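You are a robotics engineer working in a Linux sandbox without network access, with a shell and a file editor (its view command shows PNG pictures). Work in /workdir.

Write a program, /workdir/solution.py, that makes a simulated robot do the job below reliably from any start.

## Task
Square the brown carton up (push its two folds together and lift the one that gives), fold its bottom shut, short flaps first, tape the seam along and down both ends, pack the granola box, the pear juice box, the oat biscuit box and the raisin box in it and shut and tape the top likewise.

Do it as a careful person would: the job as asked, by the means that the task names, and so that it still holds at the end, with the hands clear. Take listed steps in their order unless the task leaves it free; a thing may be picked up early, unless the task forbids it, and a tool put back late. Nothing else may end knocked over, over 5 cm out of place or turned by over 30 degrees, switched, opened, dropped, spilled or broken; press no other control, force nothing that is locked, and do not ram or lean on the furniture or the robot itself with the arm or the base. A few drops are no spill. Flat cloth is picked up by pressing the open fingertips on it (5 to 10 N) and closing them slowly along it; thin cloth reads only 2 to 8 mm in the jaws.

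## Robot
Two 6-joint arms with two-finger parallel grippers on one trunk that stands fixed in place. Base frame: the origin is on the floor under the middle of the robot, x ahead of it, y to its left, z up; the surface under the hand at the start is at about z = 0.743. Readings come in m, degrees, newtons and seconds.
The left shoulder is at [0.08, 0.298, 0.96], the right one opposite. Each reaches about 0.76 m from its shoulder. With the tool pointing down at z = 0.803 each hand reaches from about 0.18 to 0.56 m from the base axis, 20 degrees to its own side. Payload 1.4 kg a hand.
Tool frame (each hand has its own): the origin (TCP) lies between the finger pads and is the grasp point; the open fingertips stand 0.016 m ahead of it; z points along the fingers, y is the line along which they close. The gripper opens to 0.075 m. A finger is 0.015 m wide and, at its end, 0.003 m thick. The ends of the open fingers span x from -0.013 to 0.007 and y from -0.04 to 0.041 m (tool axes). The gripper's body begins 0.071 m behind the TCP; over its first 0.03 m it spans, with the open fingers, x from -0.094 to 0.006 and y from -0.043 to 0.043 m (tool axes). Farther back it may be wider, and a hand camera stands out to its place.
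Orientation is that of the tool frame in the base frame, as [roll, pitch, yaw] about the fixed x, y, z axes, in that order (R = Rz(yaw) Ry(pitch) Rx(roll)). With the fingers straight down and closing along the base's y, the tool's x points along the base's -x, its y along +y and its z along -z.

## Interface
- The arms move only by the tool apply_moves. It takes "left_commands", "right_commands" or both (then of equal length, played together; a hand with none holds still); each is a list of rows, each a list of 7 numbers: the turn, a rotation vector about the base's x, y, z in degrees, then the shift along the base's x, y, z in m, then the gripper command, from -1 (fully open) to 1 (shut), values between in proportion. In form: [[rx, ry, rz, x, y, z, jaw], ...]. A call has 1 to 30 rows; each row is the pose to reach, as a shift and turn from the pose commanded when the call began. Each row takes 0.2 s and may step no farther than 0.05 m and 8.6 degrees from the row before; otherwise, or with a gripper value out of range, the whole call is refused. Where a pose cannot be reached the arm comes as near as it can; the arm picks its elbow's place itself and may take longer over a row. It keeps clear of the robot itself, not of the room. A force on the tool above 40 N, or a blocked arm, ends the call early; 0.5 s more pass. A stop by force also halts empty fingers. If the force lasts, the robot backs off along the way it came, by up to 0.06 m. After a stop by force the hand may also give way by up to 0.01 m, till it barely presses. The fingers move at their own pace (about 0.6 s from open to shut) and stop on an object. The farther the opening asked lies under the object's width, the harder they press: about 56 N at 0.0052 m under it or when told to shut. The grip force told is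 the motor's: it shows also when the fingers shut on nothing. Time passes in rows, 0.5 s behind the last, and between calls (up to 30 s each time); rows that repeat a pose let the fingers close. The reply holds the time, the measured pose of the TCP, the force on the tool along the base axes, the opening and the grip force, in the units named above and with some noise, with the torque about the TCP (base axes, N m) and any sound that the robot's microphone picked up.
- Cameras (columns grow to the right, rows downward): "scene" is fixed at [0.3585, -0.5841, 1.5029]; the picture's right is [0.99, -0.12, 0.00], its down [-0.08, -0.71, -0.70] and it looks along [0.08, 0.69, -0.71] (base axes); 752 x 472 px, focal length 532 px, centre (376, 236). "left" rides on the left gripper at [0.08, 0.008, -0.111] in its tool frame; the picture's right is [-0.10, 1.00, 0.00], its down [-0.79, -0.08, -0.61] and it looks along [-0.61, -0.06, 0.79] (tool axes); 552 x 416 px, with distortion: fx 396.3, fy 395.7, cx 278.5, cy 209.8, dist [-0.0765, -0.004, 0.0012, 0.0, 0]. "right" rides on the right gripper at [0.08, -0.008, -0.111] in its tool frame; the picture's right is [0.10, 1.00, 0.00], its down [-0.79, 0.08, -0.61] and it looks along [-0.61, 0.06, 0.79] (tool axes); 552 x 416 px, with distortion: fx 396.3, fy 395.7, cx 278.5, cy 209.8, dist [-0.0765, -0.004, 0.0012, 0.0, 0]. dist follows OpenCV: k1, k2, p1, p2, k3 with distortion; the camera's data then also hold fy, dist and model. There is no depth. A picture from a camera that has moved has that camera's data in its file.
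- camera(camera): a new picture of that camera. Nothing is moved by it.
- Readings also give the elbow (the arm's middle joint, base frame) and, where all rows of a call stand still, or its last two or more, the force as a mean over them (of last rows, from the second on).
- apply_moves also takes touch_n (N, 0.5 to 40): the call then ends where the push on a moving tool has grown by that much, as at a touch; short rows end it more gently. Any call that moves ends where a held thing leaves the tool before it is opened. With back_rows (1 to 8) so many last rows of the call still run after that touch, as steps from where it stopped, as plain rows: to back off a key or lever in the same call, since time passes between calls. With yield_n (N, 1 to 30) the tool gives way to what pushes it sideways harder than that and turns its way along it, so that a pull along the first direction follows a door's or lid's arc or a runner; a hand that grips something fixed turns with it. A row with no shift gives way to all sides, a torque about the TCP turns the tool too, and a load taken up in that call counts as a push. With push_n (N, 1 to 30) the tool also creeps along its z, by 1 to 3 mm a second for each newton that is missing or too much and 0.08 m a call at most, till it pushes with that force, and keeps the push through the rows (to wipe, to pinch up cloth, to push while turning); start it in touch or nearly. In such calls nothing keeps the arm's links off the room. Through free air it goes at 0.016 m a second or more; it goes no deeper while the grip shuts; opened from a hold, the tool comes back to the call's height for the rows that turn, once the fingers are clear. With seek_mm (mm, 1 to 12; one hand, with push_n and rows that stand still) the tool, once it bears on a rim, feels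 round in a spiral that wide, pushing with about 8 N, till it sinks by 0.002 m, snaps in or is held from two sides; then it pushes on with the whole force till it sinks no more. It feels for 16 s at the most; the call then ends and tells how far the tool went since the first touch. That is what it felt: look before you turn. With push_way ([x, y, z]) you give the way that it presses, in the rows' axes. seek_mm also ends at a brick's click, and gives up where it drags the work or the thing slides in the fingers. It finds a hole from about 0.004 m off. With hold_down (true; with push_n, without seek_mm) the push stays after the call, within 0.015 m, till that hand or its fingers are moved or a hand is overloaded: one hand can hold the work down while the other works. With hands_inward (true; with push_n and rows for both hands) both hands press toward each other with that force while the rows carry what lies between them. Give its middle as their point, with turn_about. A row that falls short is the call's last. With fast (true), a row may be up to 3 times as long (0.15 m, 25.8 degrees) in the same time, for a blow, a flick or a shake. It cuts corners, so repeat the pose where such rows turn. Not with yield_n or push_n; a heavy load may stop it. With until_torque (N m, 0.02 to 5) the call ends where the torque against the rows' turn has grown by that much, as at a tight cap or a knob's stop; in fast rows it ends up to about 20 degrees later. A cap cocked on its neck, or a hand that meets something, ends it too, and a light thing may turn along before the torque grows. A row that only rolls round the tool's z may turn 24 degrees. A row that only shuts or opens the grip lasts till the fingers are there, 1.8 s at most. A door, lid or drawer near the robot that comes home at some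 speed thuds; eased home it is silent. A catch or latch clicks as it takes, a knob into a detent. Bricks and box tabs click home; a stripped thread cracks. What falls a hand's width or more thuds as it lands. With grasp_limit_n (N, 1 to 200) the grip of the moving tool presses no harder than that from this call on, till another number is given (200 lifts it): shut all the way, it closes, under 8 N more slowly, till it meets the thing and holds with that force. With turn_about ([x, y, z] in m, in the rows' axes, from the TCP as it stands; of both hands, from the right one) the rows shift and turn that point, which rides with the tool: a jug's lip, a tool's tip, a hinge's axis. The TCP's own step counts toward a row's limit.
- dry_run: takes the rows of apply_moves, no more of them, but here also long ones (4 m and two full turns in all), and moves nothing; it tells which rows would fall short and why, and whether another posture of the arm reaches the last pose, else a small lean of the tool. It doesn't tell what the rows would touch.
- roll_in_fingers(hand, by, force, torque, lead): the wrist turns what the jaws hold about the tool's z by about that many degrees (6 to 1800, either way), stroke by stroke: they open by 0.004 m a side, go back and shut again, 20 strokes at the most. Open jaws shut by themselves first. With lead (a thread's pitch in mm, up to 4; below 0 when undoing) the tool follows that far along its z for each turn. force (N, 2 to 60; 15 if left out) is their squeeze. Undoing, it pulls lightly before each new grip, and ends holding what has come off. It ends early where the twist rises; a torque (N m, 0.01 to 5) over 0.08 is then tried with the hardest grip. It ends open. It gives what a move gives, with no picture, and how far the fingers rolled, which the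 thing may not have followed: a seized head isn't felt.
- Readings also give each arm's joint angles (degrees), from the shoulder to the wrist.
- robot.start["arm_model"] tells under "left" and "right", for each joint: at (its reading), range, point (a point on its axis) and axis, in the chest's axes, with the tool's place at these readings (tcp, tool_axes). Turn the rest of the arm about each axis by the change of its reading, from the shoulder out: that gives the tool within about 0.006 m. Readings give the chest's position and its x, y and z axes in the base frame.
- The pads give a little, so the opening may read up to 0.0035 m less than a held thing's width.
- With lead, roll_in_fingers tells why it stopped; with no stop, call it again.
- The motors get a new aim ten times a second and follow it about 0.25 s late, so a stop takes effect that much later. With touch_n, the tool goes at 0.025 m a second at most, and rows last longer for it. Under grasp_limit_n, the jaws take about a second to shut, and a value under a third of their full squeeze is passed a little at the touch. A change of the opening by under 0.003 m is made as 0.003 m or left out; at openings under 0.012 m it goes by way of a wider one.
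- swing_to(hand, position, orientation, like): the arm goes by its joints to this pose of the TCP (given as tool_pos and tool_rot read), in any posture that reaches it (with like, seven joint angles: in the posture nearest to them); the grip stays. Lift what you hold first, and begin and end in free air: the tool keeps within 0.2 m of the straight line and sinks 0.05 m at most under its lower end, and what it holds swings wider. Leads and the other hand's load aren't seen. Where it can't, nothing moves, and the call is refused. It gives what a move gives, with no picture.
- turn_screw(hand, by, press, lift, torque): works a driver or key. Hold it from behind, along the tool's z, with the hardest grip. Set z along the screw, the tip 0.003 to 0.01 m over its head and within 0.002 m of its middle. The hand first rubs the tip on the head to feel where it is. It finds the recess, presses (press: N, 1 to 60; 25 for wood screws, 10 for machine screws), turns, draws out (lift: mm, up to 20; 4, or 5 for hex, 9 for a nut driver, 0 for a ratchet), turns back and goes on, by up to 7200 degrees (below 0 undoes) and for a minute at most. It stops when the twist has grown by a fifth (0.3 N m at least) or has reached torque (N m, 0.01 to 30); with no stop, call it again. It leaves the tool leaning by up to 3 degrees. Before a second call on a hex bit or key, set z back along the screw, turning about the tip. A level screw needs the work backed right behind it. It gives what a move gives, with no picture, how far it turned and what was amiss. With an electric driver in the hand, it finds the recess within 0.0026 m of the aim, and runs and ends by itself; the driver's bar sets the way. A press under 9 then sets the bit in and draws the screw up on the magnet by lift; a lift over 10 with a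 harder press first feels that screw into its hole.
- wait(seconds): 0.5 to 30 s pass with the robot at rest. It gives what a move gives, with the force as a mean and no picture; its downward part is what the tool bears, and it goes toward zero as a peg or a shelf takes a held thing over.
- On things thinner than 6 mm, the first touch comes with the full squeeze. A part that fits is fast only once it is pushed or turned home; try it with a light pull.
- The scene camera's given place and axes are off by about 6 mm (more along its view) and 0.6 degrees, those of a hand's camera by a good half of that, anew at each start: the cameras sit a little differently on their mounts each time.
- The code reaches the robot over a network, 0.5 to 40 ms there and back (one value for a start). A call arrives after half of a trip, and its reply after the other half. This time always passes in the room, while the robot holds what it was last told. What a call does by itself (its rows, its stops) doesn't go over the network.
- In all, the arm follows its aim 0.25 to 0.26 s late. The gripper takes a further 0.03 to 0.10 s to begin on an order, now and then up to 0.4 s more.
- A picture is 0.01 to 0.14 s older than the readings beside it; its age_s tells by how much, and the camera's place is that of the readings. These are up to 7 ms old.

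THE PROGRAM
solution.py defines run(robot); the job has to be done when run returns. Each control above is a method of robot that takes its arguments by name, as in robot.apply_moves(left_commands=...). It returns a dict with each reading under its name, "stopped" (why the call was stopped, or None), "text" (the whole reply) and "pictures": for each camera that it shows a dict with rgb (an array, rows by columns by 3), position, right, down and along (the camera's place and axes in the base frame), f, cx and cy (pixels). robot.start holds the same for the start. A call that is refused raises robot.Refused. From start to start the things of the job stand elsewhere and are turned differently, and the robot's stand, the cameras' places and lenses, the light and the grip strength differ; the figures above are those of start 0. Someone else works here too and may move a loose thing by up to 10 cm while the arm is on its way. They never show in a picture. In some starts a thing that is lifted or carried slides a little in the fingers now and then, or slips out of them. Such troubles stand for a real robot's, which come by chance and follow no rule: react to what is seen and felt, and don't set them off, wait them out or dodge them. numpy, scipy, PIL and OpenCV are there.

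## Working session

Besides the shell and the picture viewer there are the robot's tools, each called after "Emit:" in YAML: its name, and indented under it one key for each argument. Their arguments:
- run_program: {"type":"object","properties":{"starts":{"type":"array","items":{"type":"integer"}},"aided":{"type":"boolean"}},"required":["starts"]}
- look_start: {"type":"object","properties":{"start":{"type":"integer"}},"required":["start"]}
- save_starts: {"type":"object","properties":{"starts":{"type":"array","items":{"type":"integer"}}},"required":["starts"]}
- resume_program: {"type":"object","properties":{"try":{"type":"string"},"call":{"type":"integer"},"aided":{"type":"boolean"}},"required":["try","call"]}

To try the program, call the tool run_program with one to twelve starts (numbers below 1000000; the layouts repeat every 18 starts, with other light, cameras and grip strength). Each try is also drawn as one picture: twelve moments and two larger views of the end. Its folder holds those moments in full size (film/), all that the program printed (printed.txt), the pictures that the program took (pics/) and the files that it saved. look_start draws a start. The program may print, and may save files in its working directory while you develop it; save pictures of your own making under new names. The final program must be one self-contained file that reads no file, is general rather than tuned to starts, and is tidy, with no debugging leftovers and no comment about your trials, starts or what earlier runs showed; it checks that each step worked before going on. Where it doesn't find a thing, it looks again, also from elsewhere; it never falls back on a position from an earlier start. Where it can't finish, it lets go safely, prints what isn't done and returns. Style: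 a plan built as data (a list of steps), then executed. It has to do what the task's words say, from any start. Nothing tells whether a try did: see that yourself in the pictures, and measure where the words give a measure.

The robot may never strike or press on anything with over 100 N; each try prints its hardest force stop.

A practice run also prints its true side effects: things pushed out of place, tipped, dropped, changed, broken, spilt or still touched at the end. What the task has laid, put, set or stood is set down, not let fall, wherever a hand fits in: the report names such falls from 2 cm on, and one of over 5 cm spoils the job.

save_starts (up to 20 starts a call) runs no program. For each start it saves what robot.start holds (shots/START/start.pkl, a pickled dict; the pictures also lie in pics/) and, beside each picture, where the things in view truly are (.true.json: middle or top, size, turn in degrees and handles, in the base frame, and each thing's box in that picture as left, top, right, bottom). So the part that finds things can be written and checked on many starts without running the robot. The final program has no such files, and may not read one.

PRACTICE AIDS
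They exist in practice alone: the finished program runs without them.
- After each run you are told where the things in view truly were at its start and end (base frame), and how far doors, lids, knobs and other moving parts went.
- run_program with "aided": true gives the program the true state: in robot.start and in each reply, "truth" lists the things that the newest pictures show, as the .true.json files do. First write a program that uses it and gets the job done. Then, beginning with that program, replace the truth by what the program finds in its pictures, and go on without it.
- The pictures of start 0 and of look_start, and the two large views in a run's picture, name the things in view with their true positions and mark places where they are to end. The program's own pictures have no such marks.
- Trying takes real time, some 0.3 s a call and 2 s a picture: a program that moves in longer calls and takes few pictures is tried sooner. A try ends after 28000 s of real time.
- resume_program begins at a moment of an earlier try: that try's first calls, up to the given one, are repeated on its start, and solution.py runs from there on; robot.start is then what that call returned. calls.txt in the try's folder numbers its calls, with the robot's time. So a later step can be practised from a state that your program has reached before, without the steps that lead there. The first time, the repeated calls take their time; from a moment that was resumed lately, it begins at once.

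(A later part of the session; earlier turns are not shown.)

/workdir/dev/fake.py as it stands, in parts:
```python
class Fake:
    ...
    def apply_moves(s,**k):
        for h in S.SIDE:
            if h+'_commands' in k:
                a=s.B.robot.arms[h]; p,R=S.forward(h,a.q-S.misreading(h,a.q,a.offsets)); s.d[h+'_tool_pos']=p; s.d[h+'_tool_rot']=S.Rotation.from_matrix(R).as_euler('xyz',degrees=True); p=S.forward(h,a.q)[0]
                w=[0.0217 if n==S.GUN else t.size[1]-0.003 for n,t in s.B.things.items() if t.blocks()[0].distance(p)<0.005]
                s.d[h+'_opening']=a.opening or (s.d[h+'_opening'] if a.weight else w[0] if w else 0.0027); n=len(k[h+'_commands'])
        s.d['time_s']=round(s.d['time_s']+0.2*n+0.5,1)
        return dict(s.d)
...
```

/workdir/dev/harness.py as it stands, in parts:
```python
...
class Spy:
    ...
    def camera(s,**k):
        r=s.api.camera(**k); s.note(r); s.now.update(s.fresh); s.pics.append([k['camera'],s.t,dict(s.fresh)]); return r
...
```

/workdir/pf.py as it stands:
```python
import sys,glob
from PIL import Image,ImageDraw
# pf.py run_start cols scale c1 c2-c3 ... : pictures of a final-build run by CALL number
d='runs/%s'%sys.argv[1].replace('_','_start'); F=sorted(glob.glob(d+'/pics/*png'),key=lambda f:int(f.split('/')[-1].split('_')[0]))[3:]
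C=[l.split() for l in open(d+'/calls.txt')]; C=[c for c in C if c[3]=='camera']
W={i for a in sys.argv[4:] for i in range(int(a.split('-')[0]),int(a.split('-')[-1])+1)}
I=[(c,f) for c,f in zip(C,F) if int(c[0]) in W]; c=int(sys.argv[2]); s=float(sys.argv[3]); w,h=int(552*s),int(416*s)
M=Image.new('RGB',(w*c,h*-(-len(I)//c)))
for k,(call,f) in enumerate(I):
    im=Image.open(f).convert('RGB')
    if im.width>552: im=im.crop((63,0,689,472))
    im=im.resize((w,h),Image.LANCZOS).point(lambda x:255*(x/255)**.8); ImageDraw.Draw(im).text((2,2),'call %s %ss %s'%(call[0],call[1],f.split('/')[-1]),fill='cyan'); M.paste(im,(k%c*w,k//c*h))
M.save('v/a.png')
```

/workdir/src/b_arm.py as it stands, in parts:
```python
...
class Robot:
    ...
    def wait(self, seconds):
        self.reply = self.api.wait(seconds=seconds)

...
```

Emit:
resume_program:
  try: "158_start271"
  call: 490
  aided: true

```text
start 271: the program ran to its end; ended at 938 s after 9 calls; force stops 0; side effects: bp juice is still touched; picture: runs/163_start271/film.png
truly, at the start (base frame, m): brown carton middle [0.386, -0.292, 0.746], turned -124.0 degrees; granola box middle [0.249, -0.106, 0.763], turned 20.0 degrees; brown carton inside top [0.349, -0.267, 0.833], turned -124.0 degrees; pear juice box middle [0.316, 0.097, 0.763], turned 77.0 degrees; oat biscuit box middle [0.469, -0.095, 0.76], turned 1.0 degrees; raisin box middle [0.493, 0.137, 0.757], turned 176.0 degrees; brown carton back bottom flap middle [0.213, -0.381, 0.756], turned to 0.0 degrees (shut 90.0, open 0.0); brown carton front bottom flap middle [0.308, -0.24, 0.746], turned to 0.0 degrees (shut 90.0, open 0.0); brown carton left bottom flap middle [0.331, -0.213, 0.753], turned to 0.0 degrees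 (shut 90.0, open 0.0); brown carton back wall middle [0.291, -0.433, 0.756], turned to 178.0 degrees (shut 90.0, open 0.0); brown carton left wall middle [0.406, -0.263, 0.753], turned to 2.0 degrees (shut 90.0, open 0.0); brown carton back top flap middle [0.369, -0.486, 0.756], turned to 0.0 degrees (shut 90.0, open 0.0); brown carton front top flap middle [0.464, -0.345, 0.746], turned to 0.0 degrees (shut 90.0, open 0.0); brown carton left top flap middle [0.48, -0.313, 0.753], turned to 0.0 degrees (shut 90.0, open 0.0); leaflet middle [0.676, -0.353, 0.877], turned -96.0 degrees; red tape gun middle [0.291, -0.7, 0.774], turned 2.0 degrees
truly, at the end (base frame, m): brown carton middle [0.472, -0.086, 0.797], turned -130.0 degrees; granola box middle [0.463, -0.004, 0.77], turned -128.0 degrees; brown carton inside top [0.405, -0.03, 0.753], turned -130.0 degrees; pear juice box middle [0.3, 0.149, 0.762], turned 145.0 degrees; oat biscuit box middle [0.344, -0.054, 0.768], turned -128.0 degrees; raisin box middle [0.414, -0.078, 0.764], turned 48.0 degrees; brown carton back wall middle [0.338, 0.025, 0.799], turned to 90.0 degrees (shut 90.0, open 0.0); brown carton back top flap middle [0.339, 0.024, 0.893], turned to 0.5 degrees (shut 90.0, open 0.0); brown carton back bottom flap middle [0.371, -0.002, 0.747], turned to 89.4 degrees (shut 90.0, open 0.0); brown carton left bottom flap middle [0.455, 0.03, 0.751], turned to 89.7 degrees (shut 90.0, open 0.0); brown carton left wall middle [0.483, 0.063, 0.798], turned to 90.0 degrees (shut 90.0, open 0.0); brown carton left top flap middle [0.483, 0.062, 0.888], turned to 0.6 degrees (shut 90.0, open 0.0); brown carton right bottom flap middle [0.354, -0.091, 0.751], turned to 89.7 degrees (shut 90.0,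 open 0.0); brown carton front bottom flap middle [0.438, -0.058, 0.747], turned to 90.0 degrees (shut 90.0, open 0.0); brown carton right wall middle [0.327, -0.124, 0.798], turned to 90.0 degrees (shut 90.0, open 0.0); brown carton right top flap middle [0.329, -0.124, 0.888], turned to 1.4 degrees (shut 90.0, open 0.0)
truly, parts that move: brown carton back bottom flap turns from 90 (shut) to 0 (open) degrees: 0 at the start, 0 to 89.4 on the way, 89.4 at the end; brown carton front bottom flap turns from 90 (shut) to 0 (open) degrees: 0 at the start, 0 to 90 on the way, 90 at the end; brown carton left bottom flap turns from 90 (shut) to 0 (open) degrees: 0 at the start, 0 to 89.7 on the way, 89.7 at the end; brown carton back wall turns from 90 (shut) to 0 (open) degrees: 178 at the start, 90 to 178 on the way, 90 at the end; brown carton left wall turns from 90 (shut) to 0 (open) degrees: 2 at the start, 2 to 90 on the way, 90 at the end; brown carton back top flap turns from 90 (shut) to 0 (open) degrees: 0 at the start, 0 to 0.5 on the way, 0.5 at the end; brown carton front top flap turns from 90 (shut) to 0 (open) degrees: 0 at the start, 0 to 0 on the way, 0 at the end; brown carton left top flap turns from 90 (shut) to 0 (open) degrees: 0 at the start, 0 to 0.6 on the way, 0.6 at the end
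pressed [{'name': 'pear juice box', 'centre': [0.298, 0.15, 0.761], 'size': [0.09, 0.05, 0.036], 'yaw': 145.0, 'tilt': 0, 'foot_top_z': [0.743, 0.779]}]
   [0, 0, 0.03] 924.1 [0.3089, 0.1512, 0.8069] [-4.5, -8.4, -0.6] 44.2 None []
lifted [{'name': 'pear juice box', 'centre': [0.3, 0.149, 0.762], 'size': [0.09, 0.05, 0.036], 'yaw': 145.0, 'tilt': 0, 'foot_top_z': [0.744, 0.78]}]
   [0, 0, -0.03] 926.5 [0.3122, 0.155, 0.8013] [0.1, 5.2, 9.4] 44.7 None []
pressed [{'name': 'pear juice box', 'centre': [0.3, 0.149, 0.761], 'size': [0.09, 0.05, 0.036], 'yaw': 145.0, 'tilt': 0, 'foot_top_z': [0.743, 0.779]}]
waited [{'name': 'pear juice box', 'centre': [0.3, 0.149, 0.761], 'size': [0.09, 0.05, 0.036], 'yaw': 145.0, 'tilt': 0, 'foot_top_z': [0.743, 0.779]}]
   [0, 0, 0.03] 938.3 [0.3112, 0.1519, 0.8045] [-4.6, -5.1, -0.6] 45.2 None []
lifted [{'name': 'pear juice box', 'centre': [0.3, 0.149, 0.762], 'size': [0.09, 0.05, 0.036], 'yaw': 145.0, 'tilt': 0, 'foot_top_z': [0.744, 0.78]}]
```

```bash
cd /workdir && cat > solution.py <<'E'
def run(robot):
    r = robot.start
    print(r['time_s'], r['right_tool_pos'], r['right_tool_rot'], r['right_wrist_force'], r['right_joint angles'], r['right_grip_force'], r['stopped'], [l for l in r['text'].splitlines() if 'heard' in l])
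    print([x for x in robot.camera(camera='right')['truth'] if 'pear' in str(x)])
E
```

```text
(no output)
```

Emit:
resume_program:
  try: "158_start271"
  call: 496
  aided: true

```text
start 271: the program ran to its end; ended at 929 s after 1 calls; force stops 0; side effects: bp juice broken; bp juice is still touched; picture: runs/164_start271/film.png
truly, at the start (base frame, m): brown carton middle [0.386, -0.292, 0.746], turned -124.0 degrees; granola box middle [0.249, -0.106, 0.763], turned 20.0 degrees; brown carton inside top [0.349, -0.267, 0.833], turned -124.0 degrees; pear juice box middle [0.316, 0.097, 0.763], turned 77.0 degrees; oat biscuit box middle [0.469, -0.095, 0.76], turned 1.0 degrees; raisin box middle [0.493, 0.137, 0.757], turned 176.0 degrees; brown carton back bottom flap middle [0.213, -0.381, 0.756], turned to 0.0 degrees (shut 90.0, open 0.0); brown carton front bottom flap middle [0.308, -0.24, 0.746], turned to 0.0 degrees (shut 90.0, open 0.0); brown carton left bottom flap middle [0.331, -0.213, 0.753], turned to 0.0 degrees (shut 90.0, open 0.0); brown carton back wall middle [0.291, -0.433, 0.756], turned to 178.0 degrees (shut 90.0, open 0.0); brown carton left wall middle [0.406, -0.263, 0.753], turned to 2.0 degrees (shut 90.0, open 0.0); brown carton back top flap middle [0.369, -0.486, 0.756], turned to 0.0 degrees (shut 90.0, open 0.0); brown carton front top flap middle [0.464, -0.345, 0.746], turned to 0.0 degrees (shut 90.0, open 0.0); brown carton left top flap middle [0.48, -0.313, 0.753], turned to 0.0 degrees (shut 90.0, open 0.0); leaflet middle [0.676, -0.353, 0.877], turned -96.0 degrees; red tape gun middle [0.291, -0.7, 0.774], turned 2.0 degrees
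truly, at the end (base frame, m): brown carton middle [0.472, -0.086, 0.797], turned -130.0 degrees; granola box middle [0.463, -0.004, 0.77], turned -128.0 degrees; brown carton inside top [0.405, -0.03, 0.753], turned -130.0 degrees; pear juice box middle [0.31, 0.147, 0.759], turned 144.0 degrees; oat biscuit box middle [0.344, -0.054, 0.768], turned -128.0 degrees; raisin box middle [0.414, -0.078, 0.764], turned 48.0 degrees; brown carton back wall middle [0.338, 0.025, 0.799], turned to 90.0 degrees (shut 90.0, open 0.0); brown carton back top flap middle [0.339, 0.024, 0.893], turned to 0.5 degrees (shut 90.0, open 0.0); brown carton back bottom flap middle [0.371, -0.002, 0.747], turned to 89.4 degrees (shut 90.0, open 0.0); brown carton left bottom flap middle [0.455, 0.03, 0.751], turned to 89.7 degrees (shut 90.0, open 0.0); brown carton left wall middle [0.483, 0.063, 0.798], turned to 90.0 degrees (shut 90.0, open 0.0); brown carton left top flap middle [0.483, 0.062, 0.888], turned to 0.6 degrees (shut 90.0, open 0.0); brown carton right bottom flap middle [0.354, -0.091, 0.751], turned to 89.7 degrees (shut 90.0, open 0.0); brown carton front bottom flap middle [0.438, -0.058, 0.747], turned to 90.0 degrees (shut 90.0, open 0.0); brown carton right wall middle [0.327, -0.124, 0.798], turned to 90.0 degrees (shut 90.0, open 0.0); brown carton right top flap middle [0.329, -0.124, 0.888], turned to 1.4 degrees (shut 90.0, open 0.0)
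truly, parts that move: brown carton back bottom flap turns from 90 (shut) to 0 (open) degrees: 0 at the start, 0 to 89.4 on the way, 89.4 at the end; brown carton front bottom flap turns from 90 (shut) to 0 (open) degrees: 0 at the start, 0 to 90 on the way, 90 at the end; brown carton left bottom flap turns from 90 (shut) to 0 (open) degrees: 0 at the start, 0 to 89.7 on the way, 89.7 at the end; brown carton back wall turns from 90 (shut) to 0 (open) degrees: 178 at the start, 90 to 178 on the way, 90 at the end; brown carton left wall turns from 90 (shut) to 0 (open) degrees: 2 at the start, 2 to 90 on the way, 90 at the end; brown carton back top flap turns from 90 (shut) to 0 (open) degrees: 0 at the start, 0 to 0.5 on the way, 0.5 at the end; brown carton front top flap turns from 90 (shut) to 0 (open) degrees: 0 at the start, 0 to 0 on the way, 0 at the end; brown carton left top flap turns from 90 (shut) to 0 (open) degrees: 0 at the start, 0 to 0.6 on the way, 0.6 at the end
928.8 [0.3063, 0.1624, 0.7981] [-178.9, 12.2, -112.9] [-6.4, -7.2, 5.8] [62.4, 67.6, 0.0, 40.3, 59.9, 90.1, -4.6] 44.8 None []
[{'name': 'pear juice box', 'centre': [0.31, 0.147, 0.759], 'size': [0.09, 0.05, 0.036], 'yaw': 144.0, 'tilt': 0, 'foot_top_z': [0.741, 0.777]}]
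```

```bash
cd /workdir; cat > solution.py <<'E'
import numpy as np
def run(robot):
    def mv(d, n=3, jaw=1, rest=1, tag='', **k):
        r = robot.apply_moves(right_commands=[[0,0,0,*(np.array(d)*min(1,(i+1)/n)),jaw] for i in range(n+rest)], **k)
        t = [x for x in robot.camera(camera='right')['truth'] if 'pear' in str(x)]
        print(tag, np.round(d,3), r['right_tool_pos'], r['right_wrist_force'], r['right_opening'], r['right_grip_force'], r['stopped'], [l for l in r['text'].splitlines() if 'heard' in l], t and (t[0]['centre'], t[0]['tilt']))
    way = np.array([.97,-.2,0])
    mv([0,0,.06], tag='up')
    mv([-.012,0,0], jaw=0.65, rest=3, tag='open')
    mv([0,0,-.06], 12, jaw=0.65, tag='down')
    for i in range(3):
        mv(way*.03, 5, jaw=0.65, tag='fwd'); mv(-way*.03, 5, jaw=0.65, tag='back')
    mv([0,0,.06], jaw=0.65, tag='up')
    mv([0,0,0], rest=3, tag='shut')
    mv([0,0,-.06], 12, tag='down')
    for i in range(3):
        mv(way*.03, 5, tag='fwd'); mv(-way*.03, 5, tag='back')
    mv([0,0,.06], tag='up')
E
```

```text
(no output)
```

Emit:
resume_program:
  try: "158_start271"
  call: 490
  aided: true

```text
start 271: the program ran to its end; ended at 958 s after 38 calls; force stops 0; side effects: none; picture: runs/165_start271/film.png
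truly, at the start (base frame, m): brown carton middle [0.386, -0.292, 0.746], turned -124.0 degrees; granola box middle [0.249, -0.106, 0.763], turned 20.0 degrees; brown carton inside top [0.349, -0.267, 0.833], turned -124.0 degrees; pear juice box middle [0.316, 0.097, 0.763], turned 77.0 degrees; oat biscuit box middle [0.469, -0.095, 0.76], turned 1.0 degrees; raisin box middle [0.493, 0.137, 0.757], turned 176.0 degrees; brown carton back bottom flap middle [0.213, -0.381, 0.756], turned to 0.0 degrees (shut 90.0, open 0.0); brown carton front bottom flap middle [0.308, -0.24, 0.746], turned to 0.0 degrees (shut 90.0, open 0.0); brown carton left bottom flap middle [0.331, -0.213, 0.753], turned to 0.0 degrees (shut 90.0, open 0.0); brown carton back wall middle [0.291, -0.433, 0.756], turned to 178.0 degrees (shut 90.0, open 0.0); brown carton left wall middle [0.406, -0.263, 0.753], turned to 2.0 degrees (shut 90.0, open 0.0); brown carton back top flap middle [0.369, -0.486, 0.756], turned to 0.0 degrees (shut 90.0, open 0.0); brown carton front top flap middle [0.464, -0.345, 0.746], turned to 0.0 degrees (shut 90.0, open 0.0); brown carton left top flap middle [0.48, -0.313, 0.753], turned to 0.0 degrees (shut 90.0, open 0.0); leaflet middle [0.676, -0.353, 0.877], turned -96.0 degrees; red tape gun middle [0.291, -0.7, 0.774], turned 2.0 degrees
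truly, at the end (base frame, m): brown carton middle [0.472, -0.086, 0.797], turned -130.0 degrees; granola box middle [0.463, -0.004, 0.77], turned -128.0 degrees; brown carton inside top [0.405, -0.03, 0.753], turned -130.0 degrees; pear juice box middle [0.314, 0.157, 0.762], turned 146.0 degrees; oat biscuit box middle [0.344, -0.054, 0.768], turned -128.0 degrees; raisin box middle [0.414, -0.078, 0.764], turned 48.0 degrees; brown carton back wall middle [0.338, 0.025, 0.799], turned to 90.0 degrees (shut 90.0, open 0.0); brown carton back top flap middle [0.339, 0.024, 0.893], turned to 0.5 degrees (shut 90.0, open 0.0); brown carton back bottom flap middle [0.371, -0.002, 0.747], turned to 89.4 degrees (shut 90.0, open 0.0); brown carton left wall middle [0.483, 0.063, 0.798], turned to 90.0 degrees (shut 90.0, open 0.0); brown carton left bottom flap middle [0.455, 0.03, 0.751], turned to 89.7 degrees (shut 90.0, open 0.0); brown carton left top flap middle [0.483, 0.062, 0.888], turned to 0.6 degrees (shut 90.0, open 0.0); brown carton right bottom flap middle [0.354, -0.091, 0.751], turned to 89.7 degrees (shut 90.0, open 0.0); brown carton front bottom flap middle [0.438, -0.058, 0.747], turned to 90.0 degrees (shut 90.0, open 0.0); brown carton right wall middle [0.327, -0.124, 0.798], turned to 90.0 degrees (shut 90.0, open 0.0); brown carton right top flap middle [0.329, -0.124, 0.888], turned to 1.4 degrees (shut 90.0, open 0.0)
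truly, parts that move: brown carton back bottom flap turns from 90 (shut) to 0 (open) degrees: 0 at the start, 0 to 89.4 on the way, 89.4 at the end; brown carton front bottom flap turns from 90 (shut) to 0 (open) degrees: 0 at the start, 0 to 90 on the way, 90 at the end; brown carton left bottom flap turns from 90 (shut) to 0 (open) degrees: 0 at the start, 0 to 89.7 on the way, 89.7 at the end; brown carton back wall turns from 90 (shut) to 0 (open) degrees: 178 at the start, 90 to 178 on the way, 90 at the end; brown carton left wall turns from 90 (shut) to 0 (open) degrees: 2 at the start, 2 to 90 on the way, 90 at the end; brown carton back top flap turns from 90 (shut) to 0 (open) degrees: 0 at the start, 0 to 0.5 on the way, 0.5 at the end; brown carton front top flap turns from 90 (shut) to 0 (open) degrees: 0 at the start, 0 to 0 on the way, 0 at the end; brown carton left top flap turns from 90 (shut) to 0 (open) degrees: 0 at the start, 0 to 0.6 on the way, 0.6 at the end
up [0.   0.   0.06] [0.3089, 0.1509, 0.8338] [-3.9, -6.9, -1.4] 0.0 44.7 None [] ([0.298, 0.15, 0.762], 0)
open [-0.012  0.     0.   ] [0.301, 0.1429, 0.8163] [3.8, 7.6, -0.8] 0.013 0.0 None [] ([0.298, 0.15, 0.762], 0)
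down [ 0.    0.   -0.06] [0.2998, 0.1436, 0.8003] [2.6, 4.3, 10.7] 0.013 0.0 None [] ([0.298, 0.15, 0.761], 0)
fwd [ 0.029 -0.006  0.   ] [0.3167, 0.1463, 0.7999] [-6.4, -8.0, 7.4] 0.0131 1.2 None [] ([0.311, 0.156, 0.761], 0)
back [-0.029  0.006 -0.   ] [0.312, 0.1499, 0.8009] [3.2, 5.0, 11.4] 0.013 0.0 None [] ([0.311, 0.156, 0.761], 0)
fwd [ 0.029 -0.006  0.   ] [0.3172, 0.1467, 0.7999] [-6.1, -6.7, 8.6] 0.0131 1.1 None [] ([0.311, 0.156, 0.761], 0)
back [-0.029  0.006 -0.   ] [0.3122, 0.1504, 0.8014] [3.9, 4.6, 11.6] 0.013 0.0 None [] ([0.311, 0.156, 0.761], 0)
fwd [ 0.029 -0.006  0.   ] [0.3177, 0.147, 0.8002] [-6.6, -7.1, 6.8] 0.0131 1.0 None [] ([0.311, 0.156, 0.761], 0)
back [-0.029  0.006 -0.   ] [0.3131, 0.1503, 0.8011] [4.0, 4.4, 11.9] 0.013 0.1 None [] ([0.311, 0.156, 0.761], 0)
up [0.   0.   0.06] [0.3088, 0.1458, 0.8333] [-2.5, -6.8, -0.8] 0.013 0.1 None [] ([0.311, 0.156, 0.762], 0)
shut [0 0 0] [0.3082, 0.1442, 0.8335] [-1.6, -3.6, -1.3] 0.0 45.6 None [] ([0.311, 0.156, 0.762], 0)
down [ 0.    0.   -0.06] [0.309, 0.1495, 0.8007] [2.2, 4.9, 10.5] 0.0 44.9 None [] ([0.311, 0.156, 0.761], 0)
fwd [ 0.029 -0.006  0.   ] [0.317, 0.147, 0.8002] [-6.5, -6.8, 10.2] 0.0 45.2 None [] ([0.313, 0.157, 0.761], 0)
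back [-0.029  0.006 -0.   ] [0.3127, 0.1509, 0.8008] [4.2, 4.5, 12.3] 0.0 45.2 None [] ([0.314, 0.157, 0.761], 0)
fwd [ 0.029 -0.006  0.   ] [0.3191, 0.1478, 0.8] [-6.8, -7.6, 7.3] 0.0 45.3 None [] ([0.314, 0.157, 0.761], 0)
back [-0.029  0.006 -0.   ] [0.3142, 0.1514, 0.8008] [3.8, 5.0, 10.4] 0.0 45.4 None [] ([0.314, 0.157, 0.761], 0)
fwd [ 0.029 -0.006  0.   ] [0.3193, 0.1483, 0.8001] [-7.3, -6.8, 8.3] 0.0 45.5 None [] ([0.314, 0.157, 0.761], 0)
back [-0.029  0.006 -0.   ] [0.3144, 0.1515, 0.8007] [3.7, 3.8, 11.1] 0.0 44.9 None [] ([0.314, 0.157, 0.761], 0)
up [0.   0.   0.06] [0.3063, 0.1424, 0.8253] [-2.0, -6.0, -1.9] 0.0 45.4 None [] ([0.314, 0.157, 0.762], 0)
```

```bash
cd /workdir; cat > solution.py <<'E'
def run(robot):
    r = robot.start
    print(r['time_s'], r['right_tool_pos'], r['right_tool_rot'], r['right_wrist_force'], r['right_joint angles'], r['right_grip_force'], r['stopped'], [l for l in r['text'].splitlines() if 'heard' in l])
    print([x for x in robot.camera(camera='right')['truth'] if 'pear' in str(x)])
    print([l for l in r['text'].splitlines() if not l.startswith(('left_','right_','chest'))])
    r = robot.wait(seconds=1)
    print(r['time_s'], r['right_tool_pos'], r['right_tool_rot'], r['right_wrist_force'], r['right_joint angles'])
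E
```

```text
(no output)
```

Emit:
resume_program:
  try: "158_start271"
  call: 495
  aided: true

```text
start 271: the program ran to its end; ended at 929 s after 2 calls; force stops 0; side effects: bp juice broken; bp juice is still touched; picture: runs/166_start271/film.png
truly, at the start (base frame, m): brown carton middle [0.386, -0.292, 0.746], turned -124.0 degrees; granola box middle [0.249, -0.106, 0.763], turned 20.0 degrees; brown carton inside top [0.349, -0.267, 0.833], turned -124.0 degrees; pear juice box middle [0.316, 0.097, 0.763], turned 77.0 degrees; oat biscuit box middle [0.469, -0.095, 0.76], turned 1.0 degrees; raisin box middle [0.493, 0.137, 0.757], turned 176.0 degrees; brown carton back bottom flap middle [0.213, -0.381, 0.756], turned to 0.0 degrees (shut 90.0, open 0.0); brown carton front bottom flap middle [0.308, -0.24, 0.746], turned to 0.0 degrees (shut 90.0, open 0.0); brown carton left bottom flap middle [0.331, -0.213, 0.753], turned to 0.0 degrees (shut 90.0, open 0.0); brown carton back wall middle [0.291, -0.433, 0.756], turned to 178.0 degrees (shut 90.0, open 0.0); brown carton left wall middle [0.406, -0.263, 0.753], turned to 2.0 degrees (shut 90.0, open 0.0); brown carton back top flap middle [0.369, -0.486, 0.756], turned to 0.0 degrees (shut 90.0, open 0.0); brown carton front top flap middle [0.464, -0.345, 0.746], turned to 0.0 degrees (shut 90.0, open 0.0); brown carton left top flap middle [0.48, -0.313, 0.753], turned to 0.0 degrees (shut 90.0, open 0.0); leaflet middle [0.676, -0.353, 0.877], turned -96.0 degrees; red tape gun middle [0.291, -0.7, 0.774], turned 2.0 degrees
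truly, at the end (base frame, m): brown carton middle [0.472, -0.086, 0.797], turned -130.0 degrees; granola box middle [0.463, -0.004, 0.77], turned -128.0 degrees; brown carton inside top [0.405, -0.03, 0.753], turned -130.0 degrees; pear juice box middle [0.298, 0.15, 0.759], turned 145.0 degrees; oat biscuit box middle [0.344, -0.054, 0.768], turned -128.0 degrees; raisin box middle [0.414, -0.078, 0.764], turned 48.0 degrees; brown carton back wall middle [0.338, 0.025, 0.799], turned to 90.0 degrees (shut 90.0, open 0.0); brown carton back top flap middle [0.339, 0.024, 0.893], turned to 0.5 degrees (shut 90.0, open 0.0); brown carton back bottom flap middle [0.371, -0.002, 0.747], turned to 89.4 degrees (shut 90.0, open 0.0); brown carton left bottom flap middle [0.455, 0.03, 0.751], turned to 89.7 degrees (shut 90.0, open 0.0); brown carton left wall middle [0.483, 0.063, 0.798], turned to 90.0 degrees (shut 90.0, open 0.0); brown carton left top flap middle [0.483, 0.062, 0.888], turned to 0.6 degrees (shut 90.0, open 0.0); brown carton right bottom flap middle [0.354, -0.091, 0.751], turned to 89.7 degrees (shut 90.0, open 0.0); brown carton front bottom flap middle [0.438, -0.058, 0.747], turned to 90.0 degrees (shut 90.0, open 0.0); brown carton right wall middle [0.327, -0.124, 0.798], turned to 90.0 degrees (shut 90.0, open 0.0); brown carton right top flap middle [0.329, -0.124, 0.888], turned to 1.4 degrees (shut 90.0, open 0.0)
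truly, parts that move: brown carton back bottom flap turns from 90 (shut) to 0 (open) degrees: 0 at the start, 0 to 89.4 on the way, 89.4 at the end; brown carton front bottom flap turns from 90 (shut) to 0 (open) degrees: 0 at the start, 0 to 90 on the way, 90 at the end; brown carton left bottom flap turns from 90 (shut) to 0 (open) degrees: 0 at the start, 0 to 89.7 on the way, 89.7 at the end; brown carton back wall turns from 90 (shut) to 0 (open) degrees: 178 at the start, 90 to 178 on the way, 90 at the end; brown carton left wall turns from 90 (shut) to 0 (open) degrees: 2 at the start, 2 to 90 on the way, 90 at the end; brown carton back top flap turns from 90 (shut) to 0 (open) degrees: 0 at the start, 0 to 0.5 on the way, 0.5 at the end; brown carton front top flap turns from 90 (shut) to 0 (open) degrees: 0 at the start, 0 to 0 on the way, 0 at the end; brown carton left top flap turns from 90 (shut) to 0 (open) degrees: 0 at the start, 0 to 0.6 on the way, 0.6 at the end
927.3 [0.2897, 0.1682, 0.7992] [-177.9, 12.7, -112.3] [0.8, 3.5, 6.4] [64.6, 65.4, 0.0, 44.4, 57.4, 91.4, -3.0] 44.8 None []
[{'name': 'pear juice box', 'centre': [0.298, 0.15, 0.759], 'size': [0.09, 0.05, 0.036], 'yaw': 145.0, 'tilt': 0, 'foot_top_z': [0.741, 0.777]}]
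['time_s: 927.3', "right joints allow a turn about the tool's z of: [120.0, -110.0]", 'stops so far: 1, the hardest at 40 N']
928.8 [0.2897, 0.1682, 0.7993] [-177.9, 12.7, -112.3] [2.2, 5.0, 8.0] [64.6, 65.4, 0.0, 44.4, 57.4, 91.4, -3.0]
```

Emit:
resume_program:
  try: "158_start271"
  call: 494
  aided: true

```text
start 271: the program ran to its end; ended at 927 s after 2 calls; force stops 0; side effects: none; picture: runs/167_start271/film.png
truly, at the start (base frame, m): brown carton middle [0.386, -0.292, 0.746], turned -124.0 degrees; granola box middle [0.249, -0.106, 0.763], turned 20.0 degrees; brown carton inside top [0.349, -0.267, 0.833], turned -124.0 degrees; pear juice box middle [0.316, 0.097, 0.763], turned 77.0 degrees; oat biscuit box middle [0.469, -0.095, 0.76], turned 1.0 degrees; raisin box middle [0.493, 0.137, 0.757], turned 176.0 degrees; brown carton back bottom flap middle [0.213, -0.381, 0.756], turned to 0.0 degrees (shut 90.0, open 0.0); brown carton front bottom flap middle [0.308, -0.24, 0.746], turned to 0.0 degrees (shut 90.0, open 0.0); brown carton left bottom flap middle [0.331, -0.213, 0.753], turned to 0.0 degrees (shut 90.0, open 0.0); brown carton back wall middle [0.291, -0.433, 0.756], turned to 178.0 degrees (shut 90.0, open 0.0); brown carton left wall middle [0.406, -0.263, 0.753], turned to 2.0 degrees (shut 90.0, open 0.0); brown carton back top flap middle [0.369, -0.486, 0.756], turned to 0.0 degrees (shut 90.0, open 0.0); brown carton front top flap middle [0.464, -0.345, 0.746], turned to 0.0 degrees (shut 90.0, open 0.0); brown carton left top flap middle [0.48, -0.313, 0.753], turned to 0.0 degrees (shut 90.0, open 0.0); leaflet middle [0.676, -0.353, 0.877], turned -96.0 degrees; red tape gun middle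 [0.291, -0.7, 0.774], turned 2.0 degrees
truly, at the end (base frame, m): brown carton middle [0.472, -0.086, 0.797], turned -130.0 degrees; granola box middle [0.463, -0.004, 0.77], turned -128.0 degrees; brown carton inside top [0.405, -0.03, 0.753], turned -130.0 degrees; pear juice box middle [0.298, 0.15, 0.762], turned 145.0 degrees; oat biscuit box middle [0.344, -0.054, 0.768], turned -128.0 degrees; raisin box middle [0.414, -0.078, 0.764], turned 48.0 degrees; brown carton back wall middle [0.338, 0.025, 0.799], turned to 90.0 degrees (shut 90.0, open 0.0); brown carton back top flap middle [0.339, 0.024, 0.893], turned to 0.5 degrees (shut 90.0, open 0.0); brown carton back bottom flap middle [0.371, -0.002, 0.747], turned to 89.4 degrees (shut 90.0, open 0.0); brown carton left wall middle [0.483, 0.063, 0.798], turned to 90.0 degrees (shut 90.0, open 0.0); brown carton left bottom flap middle [0.455, 0.03, 0.751], turned to 89.7 degrees (shut 90.0, open 0.0); brown carton left top flap middle [0.483, 0.062, 0.888], turned to 0.6 degrees (shut 90.0, open 0.0); brown carton right bottom flap middle [0.354, -0.091, 0.751], turned to 89.7 degrees (shut 90.0, open 0.0); brown carton front bottom flap middle [0.438, -0.058, 0.747], turned to 90.0 degrees (shut 90.0, open 0.0); brown carton right wall middle [0.327, -0.124, 0.798], turned to 90.0 degrees (shut 90.0, open 0.0); brown carton right top flap middle [0.329, -0.124, 0.888], turned to 1.4 degrees (shut 90.0, open 0.0)
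truly, parts that move: brown carton back bottom flap turns from 90 (shut) to 0 (open) degrees: 0 at the start, 0 to 89.4 on the way, 89.4 at the end; brown carton front bottom flap turns from 90 (shut) to 0 (open) degrees: 0 at the start, 0 to 90 on the way, 90 at the end; brown carton left bottom flap turns from 90 (shut) to 0 (open) degrees: 0 at the start, 0 to 89.7 on the way, 89.7 at the end; brown carton back wall turns from 90 (shut) to 0 (open) degrees: 178 at the start, 90 to 178 on the way, 90 at the end; brown carton left wall turns from 90 (shut) to 0 (open) degrees: 2 at the start, 2 to 90 on the way, 90 at the end; brown carton back top flap turns from 90 (shut) to 0 (open) degrees: 0 at the start, 0 to 0.5 on the way, 0.5 at the end; brown carton front top flap turns from 90 (shut) to 0 (open) degrees: 0 at the start, 0 to 0 on the way, 0 at the end; brown carton left top flap turns from 90 (shut) to 0 (open) degrees: 0 at the start, 0 to 0.6 on the way, 0.6 at the end
925.4 [0.2892, 0.1667, 0.8188] [-178.1, 11.9, -112.1] [3.7, 7.9, -0.8] [64.5, 65.7, 0.0, 39.3, 63.0, 91.2, -3.3] 44.8 None []
[{'name': 'pear juice box', 'centre': [0.298, 0.15, 0.762], 'size': [0.09, 0.05, 0.036], 'yaw': 145.0, 'tilt': 0, 'foot_top_z': [0.744, 0.78]}]
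['time_s: 925.4', "right joints allow a turn about the tool's z of: [120.0, -120.0]", 'stops so far: 1, the hardest at 40 N']
926.9 [0.29, 0.1685, 0.8184] [-177.9, 12.4, -112.3] [4.4, 8.3, -0.9] [64.6, 65.7, 0.0, 39.5, 62.4, 91.4, -3.1]
```

```bash
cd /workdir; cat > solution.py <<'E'
import numpy as np
def run(robot):
    def mv(d, n=3, jaw=1, rest=0, tag='', **k):
        r = robot.apply_moves(right_commands=[[0,0,0,*(np.array(d)*min(1,(i+1)/n)),jaw] for i in range(n+rest)], **k)
        t = [x for x in robot.camera(camera='right')['truth'] if 'pear' in str(x)]
        print(tag, np.round(d,3), r['right_tool_pos'], r['right_wrist_force'], r['right_joint angles'][1:5], r['stopped'], [l for l in r['text'].splitlines() if 'heard' in l], t and t[0]['centre'])
    mv([0,0,-.025], 7, tag='land 3.6')
    for n in (12,8,6,4,3):
        mv([0,0,.06], 4, rest=1, tag='up')
        mv([0,0,-.06], n, tag='land %.1f'%(60/n))
E
```

```text
(no output)
```

Emit:
resume_program:
  try: "158_start271"
  call: 494
  aided: true

```text
start 271: the program ran to its end; ended at 944 s after 22 calls; force stops 0; side effects: bp juice is still touched; picture: runs/168_start271/film.png
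truly, at the start (base frame, m): brown carton middle [0.386, -0.292, 0.746], turned -124.0 degrees; granola box middle [0.249, -0.106, 0.763], turned 20.0 degrees; brown carton inside top [0.349, -0.267, 0.833], turned -124.0 degrees; pear juice box middle [0.316, 0.097, 0.763], turned 77.0 degrees; oat biscuit box middle [0.469, -0.095, 0.76], turned 1.0 degrees; raisin box middle [0.493, 0.137, 0.757], turned 176.0 degrees; brown carton back bottom flap middle [0.213, -0.381, 0.756], turned to 0.0 degrees (shut 90.0, open 0.0); brown carton front bottom flap middle [0.308, -0.24, 0.746], turned to 0.0 degrees (shut 90.0, open 0.0); brown carton left bottom flap middle [0.331, -0.213, 0.753], turned to 0.0 degrees (shut 90.0, open 0.0); brown carton back wall middle [0.291, -0.433, 0.756], turned to 178.0 degrees (shut 90.0, open 0.0); brown carton left wall middle [0.406, -0.263, 0.753], turned to 2.0 degrees (shut 90.0, open 0.0); brown carton back top flap middle [0.369, -0.486, 0.756], turned to 0.0 degrees (shut 90.0, open 0.0); brown carton front top flap middle [0.464, -0.345, 0.746], turned to 0.0 degrees (shut 90.0, open 0.0); brown carton left top flap middle [0.48, -0.313, 0.753], turned to 0.0 degrees (shut 90.0, open 0.0); leaflet middle [0.676, -0.353, 0.877], turned -96.0 degrees; red tape gun middle [0.291, -0.7, 0.774], turned 2.0 degrees
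truly, at the end (base frame, m): brown carton middle [0.472, -0.086, 0.797], turned -130.0 degrees; granola box middle [0.463, -0.004, 0.77], turned -128.0 degrees; brown carton inside top [0.405, -0.03, 0.753], turned -130.0 degrees; pear juice box middle [0.298, 0.15, 0.762], turned 145.0 degrees; oat biscuit box middle [0.344, -0.054, 0.768], turned -128.0 degrees; raisin box middle [0.414, -0.078, 0.764], turned 48.0 degrees; brown carton back wall middle [0.338, 0.025, 0.799], turned to 90.0 degrees (shut 90.0, open 0.0); brown carton back top flap middle [0.339, 0.024, 0.893], turned to 0.5 degrees (shut 90.0, open 0.0); brown carton back bottom flap middle [0.371, -0.002, 0.747], turned to 89.4 degrees (shut 90.0, open 0.0); brown carton left bottom flap middle [0.455, 0.03, 0.751], turned to 89.7 degrees (shut 90.0, open 0.0); brown carton left wall middle [0.483, 0.063, 0.798], turned to 90.0 degrees (shut 90.0, open 0.0); brown carton left top flap middle [0.483, 0.062, 0.888], turned to 0.6 degrees (shut 90.0, open 0.0); brown carton right bottom flap middle [0.354, -0.091, 0.751], turned to 89.7 degrees (shut 90.0, open 0.0); brown carton front bottom flap middle [0.438, -0.058, 0.747], turned to 90.0 degrees (shut 90.0, open 0.0); brown carton right wall middle [0.327, -0.124, 0.798], turned to 90.0 degrees (shut 90.0, open 0.0); brown carton right top flap middle [0.329, -0.124, 0.888], turned to 1.4 degrees (shut 90.0, open 0.0)
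truly, parts that move: brown carton back bottom flap turns from 90 (shut) to 0 (open) degrees: 0 at the start, 0 to 89.4 on the way, 89.4 at the end; brown carton front bottom flap turns from 90 (shut) to 0 (open) degrees: 0 at the start, 0 to 90 on the way, 90 at the end; brown carton left bottom flap turns from 90 (shut) to 0 (open) degrees: 0 at the start, 0 to 89.7 on the way, 89.7 at the end; brown carton back wall turns from 90 (shut) to 0 (open) degrees: 178 at the start, 90 to 178 on the way, 90 at the end; brown carton left wall turns from 90 (shut) to 0 (open) degrees: 2 at the start, 2 to 90 on the way, 90 at the end; brown carton back top flap turns from 90 (shut) to 0 (open) degrees: 0 at the start, 0 to 0.5 on the way, 0.5 at the end; brown carton front top flap turns from 90 (shut) to 0 (open) degrees: 0 at the start, 0 to 0 on the way, 0 at the end; brown carton left top flap turns from 90 (shut) to 0 (open) degrees: 0 at the start, 0 to 0.6 on the way, 0.6 at the end
land 3.6 [ 0.     0.    -0.025] [0.2898, 0.1681, 0.8053] [3.5, 6.9, 2.8] [64.6, 0.0, 44.6, 57.6] None [] [0.298, 0.15, 0.762]
up [0.   0.   0.06] [0.2938, 0.1744, 0.8666] [-1.6, -6.1, -1.0] [65.0, 0.0, 30.0, 69.9] None [] [0.298, 0.15, 0.762]
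land 5.0 [ 0.    0.   -0.06] [0.2911, 0.1715, 0.8072] [1.8, 4.1, 0.4] [64.6, 0.0, 44.3, 57.2] None [] [0.298, 0.15, 0.762]
up [0.   0.   0.06] [0.2928, 0.1726, 0.8622] [-2.6, -5.9, -1.5] [65.0, 0.0, 31.0, 69.5] None [] [0.298, 0.15, 0.762]
land 7.5 [ 0.    0.   -0.06] [0.2906, 0.1706, 0.8065] [2.3, 4.2, 0.9] [64.6, 0.0, 44.4, 57.3] None [] [0.298, 0.15, 0.762]
up [0.   0.   0.06] [0.292, 0.1706, 0.8595] [-2.1, -3.8, -1.4] [64.9, 0.0, 31.7, 69.5] None [] [0.298, 0.15, 0.762]
land 10.0 [ 0.    0.   -0.06] [0.2902, 0.169, 0.8062] [2.1, 6.1, 3.5] [64.5, 0.0, 44.5, 57.5] None [] [0.298, 0.15, 0.762]
up [0.   0.   0.06] [0.292, 0.1709, 0.8603] [-2.5, -3.2, -1.3] [64.9, 0.0, 31.5, 69.5] None [] [0.298, 0.15, 0.762]
land 15.0 [ 0.    0.   -0.06] [0.2888, 0.1667, 0.8056] [3.8, 5.9, 2.8] [64.5, 0.0, 44.7, 58.0] None [] [0.298, 0.15, 0.762]
up [0.   0.   0.06] [0.294, 0.174, 0.8678] [-2.7, -6.2, -2.1] [64.9, 0.0, 29.8, 70.1] None [] [0.298, 0.15, 0.762]
land 20.0 [ 0.    0.   -0.06] [0.289, 0.1646, 0.8051] [2.0, 6.3, 6.0] [64.3, 0.0, 45.2, 58.0] None [] [0.298, 0.15, 0.762]
```

```bash
cd /workdir && cat > solution.py <<'E'
import numpy as np
def run(robot):
    def mv(d, n=3, jaw=1, rest=0, tag='', **k):
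        r = robot.apply_moves(right_commands=[[0,0,0,*(np.array(d)*min(1,(i+1)/n)),jaw] for i in range(n+rest)], **k)
        t = [x for x in robot.camera(camera='right')['truth'] if 'pear' in str(x)]
        print(tag, r['right_tool_pos'], r['right_wrist_force'], r['right_joint angles'][1:5], r['stopped'] or '', ''.join(l for l in r['text'].splitlines() if 'heard' in l), t and t[0]['centre'][2])
        return t[0]['centre'][2]
    mv([0,0,-.025], 7, tag='land')
    for i in range(22):
        if mv([0,0,-.005], 2, rest=2, tag=5*(i+1)) < .7585: break
    mv([0,0,.13], 6, rest=2, tag='up')
E
```

```text
(no output)
```

Emit:
resume_program:
  try: "158_start271"
  call: 494
  aided: true

```text
start 271: the program ran to its end; ended at 947 s after 30 calls; force stops 0; side effects: bp juice broken; picture: runs/169_start271/film.png
truly, at the start (base frame, m): brown carton middle [0.386, -0.292, 0.746], turned -124.0 degrees; granola box middle [0.249, -0.106, 0.763], turned 20.0 degrees; brown carton inside top [0.349, -0.267, 0.833], turned -124.0 degrees; pear juice box middle [0.316, 0.097, 0.763], turned 77.0 degrees; oat biscuit box middle [0.469, -0.095, 0.76], turned 1.0 degrees; raisin box middle [0.493, 0.137, 0.757], turned 176.0 degrees; brown carton back bottom flap middle [0.213, -0.381, 0.756], turned to 0.0 degrees (shut 90.0, open 0.0); brown carton front bottom flap middle [0.308, -0.24, 0.746], turned to 0.0 degrees (shut 90.0, open 0.0); brown carton left bottom flap middle [0.331, -0.213, 0.753], turned to 0.0 degrees (shut 90.0, open 0.0); brown carton back wall middle [0.291, -0.433, 0.756], turned to 178.0 degrees (shut 90.0, open 0.0); brown carton left wall middle [0.406, -0.263, 0.753], turned to 2.0 degrees (shut 90.0,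 open 0.0); brown carton back top flap middle [0.369, -0.486, 0.756], turned to 0.0 degrees (shut 90.0, open 0.0); brown carton front top flap middle [0.464, -0.345, 0.746], turned to 0.0 degrees (shut 90.0, open 0.0); brown carton left top flap middle [0.48, -0.313, 0.753], turned to 0.0 degrees (shut 90.0, open 0.0); leaflet middle [0.676, -0.353, 0.877], turned -96.0 degrees; red tape gun middle [0.291, -0.7, 0.774], turned 2.0 degrees
truly, at the end (base frame, m): brown carton middle [0.472, -0.086, 0.797], turned -130.0 degrees; granola box middle [0.463, -0.004, 0.77], turned -128.0 degrees; brown carton inside top [0.405, -0.03, 0.753], turned -130.0 degrees; pear juice box middle [0.298, 0.151, 0.759], turned 145.0 degrees; oat biscuit box middle [0.344, -0.054, 0.768], turned -128.0 degrees; raisin box middle [0.414, -0.078, 0.764], turned 48.0 degrees; brown carton back top flap middle [0.339, 0.024, 0.893], turned to 0.5 degrees (shut 90.0, open 0.0); brown carton back wall middle [0.338, 0.025, 0.799], turned to 90.0 degrees (shut 90.0, open 0.0); brown carton left top flap middle [0.483, 0.062, 0.888], turned to 0.6 degrees (shut 90.0, open 0.0); brown carton back bottom flap middle [0.371, -0.002, 0.747], turned to 89.4 degrees (shut 90.0, open 0.0); brown carton left wall middle [0.483, 0.063, 0.798], turned to 90.0 degrees (shut 90.0, open 0.0); brown carton left bottom flap middle [0.455, 0.03, 0.751], turned to 89.7 degrees (shut 90.0, open 0.0); brown carton right bottom flap middle [0.354, -0.091, 0.751], turned to 89.7 degrees (shut 90.0, open 0.0); brown carton right top flap middle [0.329, -0.124, 0.888], turned to 1.4 degrees (shut 90.0, open 0.0); brown carton front bottom flap middle [0.438, -0.058, 0.747], turned to 90.0 degrees (shut 90.0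, open 0.0); brown carton right wall middle [0.327, -0.124, 0.798], turned to 90.0 degrees (shut 90.0, open 0.0)
truly, parts that move: brown carton back bottom flap turns from 90 (shut) to 0 (open) degrees: 0 at the start, 0 to 89.4 on the way, 89.4 at the end; brown carton front bottom flap turns from 90 (shut) to 0 (open) degrees: 0 at the start, 0 to 90 on the way, 90 at the end; brown carton left bottom flap turns from 90 (shut) to 0 (open) degrees: 0 at the start, 0 to 89.7 on the way, 89.7 at the end; brown carton back wall turns from 90 (shut) to 0 (open) degrees: 178 at the start, 90 to 178 on the way, 90 at the end; brown carton left wall turns from 90 (shut) to 0 (open) degrees: 2 at the start, 2 to 90 on the way, 90 at the end; brown carton back top flap turns from 90 (shut) to 0 (open) degrees: 0 at the start, 0 to 0.5 on the way, 0.5 at the end; brown carton front top flap turns from 90 (shut) to 0 (open) degrees: 0 at the start, 0 to 0 on the way, 0 at the end; brown carton left top flap turns from 90 (shut) to 0 (open) degrees: 0 at the start, 0 to 0.6 on the way, 0.6 at the end
land [0.2898, 0.1681, 0.8053] [3.5, 6.9, 2.8] [64.6, 0.0, 44.6, 57.6]   0.762
5 [0.2901, 0.1683, 0.805] [0.8, 0.0, 2.2] [64.6, 0.0, 44.7, 57.5]   0.762
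10 [0.2903, 0.1694, 0.8043] [2.7, 6.5, 6.0] [64.2, 0.0, 45.6, 56.4]   0.761
15 [0.2902, 0.1696, 0.8038] [2.4, 5.5, 6.9] [64.1, 0.0, 46.0, 56.0]   0.761
20 [0.2905, 0.1696, 0.8035] [0.3, 2.7, 7.2] [64.1, 0.0, 46.0, 56.0]   0.761
25 [0.2909, 0.1701, 0.8032] [1.8, 4.3, 9.4] [64.0, 0.0, 46.2, 55.7]   0.761
30 [0.2906, 0.1704, 0.8027] [1.6, 3.6, 11.0] [64.0, 0.0, 46.4, 55.4]   0.761
35 [0.2909, 0.171, 0.8021] [1.2, 1.9, 10.8] [64.0, 0.0, 46.7, 55.1]   0.761
40 [0.2906, 0.1713, 0.8018] [1.0, 1.2, 11.1] [64.0, 0.0, 46.7, 55.0]   0.761
45 [0.2912, 0.1716, 0.8013] [-0.5, 0.5, 12.5] [63.9, 0.0, 46.9, 54.6]   0.761
50 [0.2924, 0.1737, 0.7993] [-0.7, 1.0, 13.6] [63.8, 0.0, 47.8, 53.2]   0.76
55 [0.2923, 0.1739, 0.799] [-0.8, -0.3, 15.1] [63.8, 0.0, 47.8, 53.1]   0.76
60 [0.2924, 0.1746, 0.7976] [-0.3, -0.4, 16.7] [63.8, 0.0, 48.2, 52.5]   0.759
65 [0.2926, 0.1749, 0.7959] [-0.4, -1.4, 18.6] [63.8, 0.0, 48.5, 52.1]   0.758
up [0.2931, 0.1735, 0.8789] [-2.6, -7.0, -0.8] [64.2, 0.0, 28.8, 71.4]   0.759
```

```bash
cd /workdir; python3 pf.py 158_268 4 0.7 470-479 490-494; cat dev/all.py; cat mk.py; ls dev
```

```text
# python3 dev/all.py [variants] : whole plan on the Fake
import sys,os,io,contextlib,re,multiprocessing as mp
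os.environ['V']='100000'; os.environ['OMP_NUM_THREADS']=os.environ['OPENBLAS_NUM_THREADS']='1'
exec(open('dev/st.py').read())
if os.environ.get("OFF"): Fake.offsets=eval(os.environ["OFF"])
def one(n):
    f=io.StringIO()
    with contextlib.redirect_stdout(f): S.run(Fake(n))
    o=f.getvalue(); open('/tmp/fake%d.txt'%n,'w').write(o); L=o.split('\n')
    bad=[l[:110] for l in L if l and not l.startswith((' ','==','{'))]
    return '%3d %s shifts %d picks %d drags %d | %s'%(n,L[-3][8:],o.count('> plan_shift'),o.count('> pick_up'),o.count('> drag'),' ; '.join(dict.fromkeys(bad)))
with mp.Pool(2) as p:
    for r in p.imap(one,list(map(int,sys.argv[1:])) or VAR): print(r,flush=True)
import sys,pickle,glob,json,zlib,os,numpy as np
# [UNTIL=mark] mk.py exp START | mk.py exp runNo[_startN] markName  -> solution.py (experiment) + offline reach check; prints the call to resume from
s=''.join(open(f).read() for f in sorted(glob.glob('src/[a-y]_*.py')))+open('dev/harness.py').read()+''.join(open('dev/%s.py'%e).read() for e in sys.argv[1].split(','))
L=None
if len(sys.argv)>3:
    d=glob.glob('runs/%s*'%sys.argv[2])[0]; n=int(d.split('start')[1])
    L=[x for x in pickle.load(open(d+'/log.pkl','rb')) if x[0]==sys.argv[3]][-1]
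    c=[l.split() for l in open(d+'/calls.txt') if l[0].isdigit()]
    print(d,[x[0] for x in c if abs(float(x[1])-L[1])<0.11 and x[3]!='camera'])
    s+='\nSTATE=%r\n'%((os.environ.get('AS',L[0]),zlib.compress(L[2])),)
    if sys.argv[3].startswith('fail'): s+='RECOVER=1\n'
else: n=int(sys.argv[2])
if os.environ.get('UNTIL'): s+='\nUNTIL=%r\n'%os.environ['UNTIL']
open('solution.py','w').write(s)
if os.environ.get('NOFAKE'): sys.exit()
import solution as S
exec(open('dev/fake.py').read())
S.run(Fake(n,L))
X.pkl
all.py
base0.py
cal.pkl
cal.py
cal1.py
cal2.py
cal3.py
calX.pkl
draw.py
dups.py
e1.py
e10.py
e11.py
e2.py
e3.py
e4.py
e5.py
e6.py
e7.py
e8.py
e9.py
f1.py
f2.py
f3.py
f4.py
f5.py
f6.py
fake.py
g0.py
g1.py
g2.py
h1.py
h2.py
h3.py
h4.py
h5.py
h6.py
harness.py
inside.pkl
j1.py
j2.py
j3.py
k1.py
k2.py
maps.pkl
maps_122.pkl
maps_old.pkl
ov.py
p.py
probe.py
q1.py
r1.py
r2.py
s1.py
s2.py
s3.py
seam.py
slip.py
spots.py
st.py
stands.py
sv.py
t.py
t2.py
tc.py
tools.py
vt.py
x1.py
```

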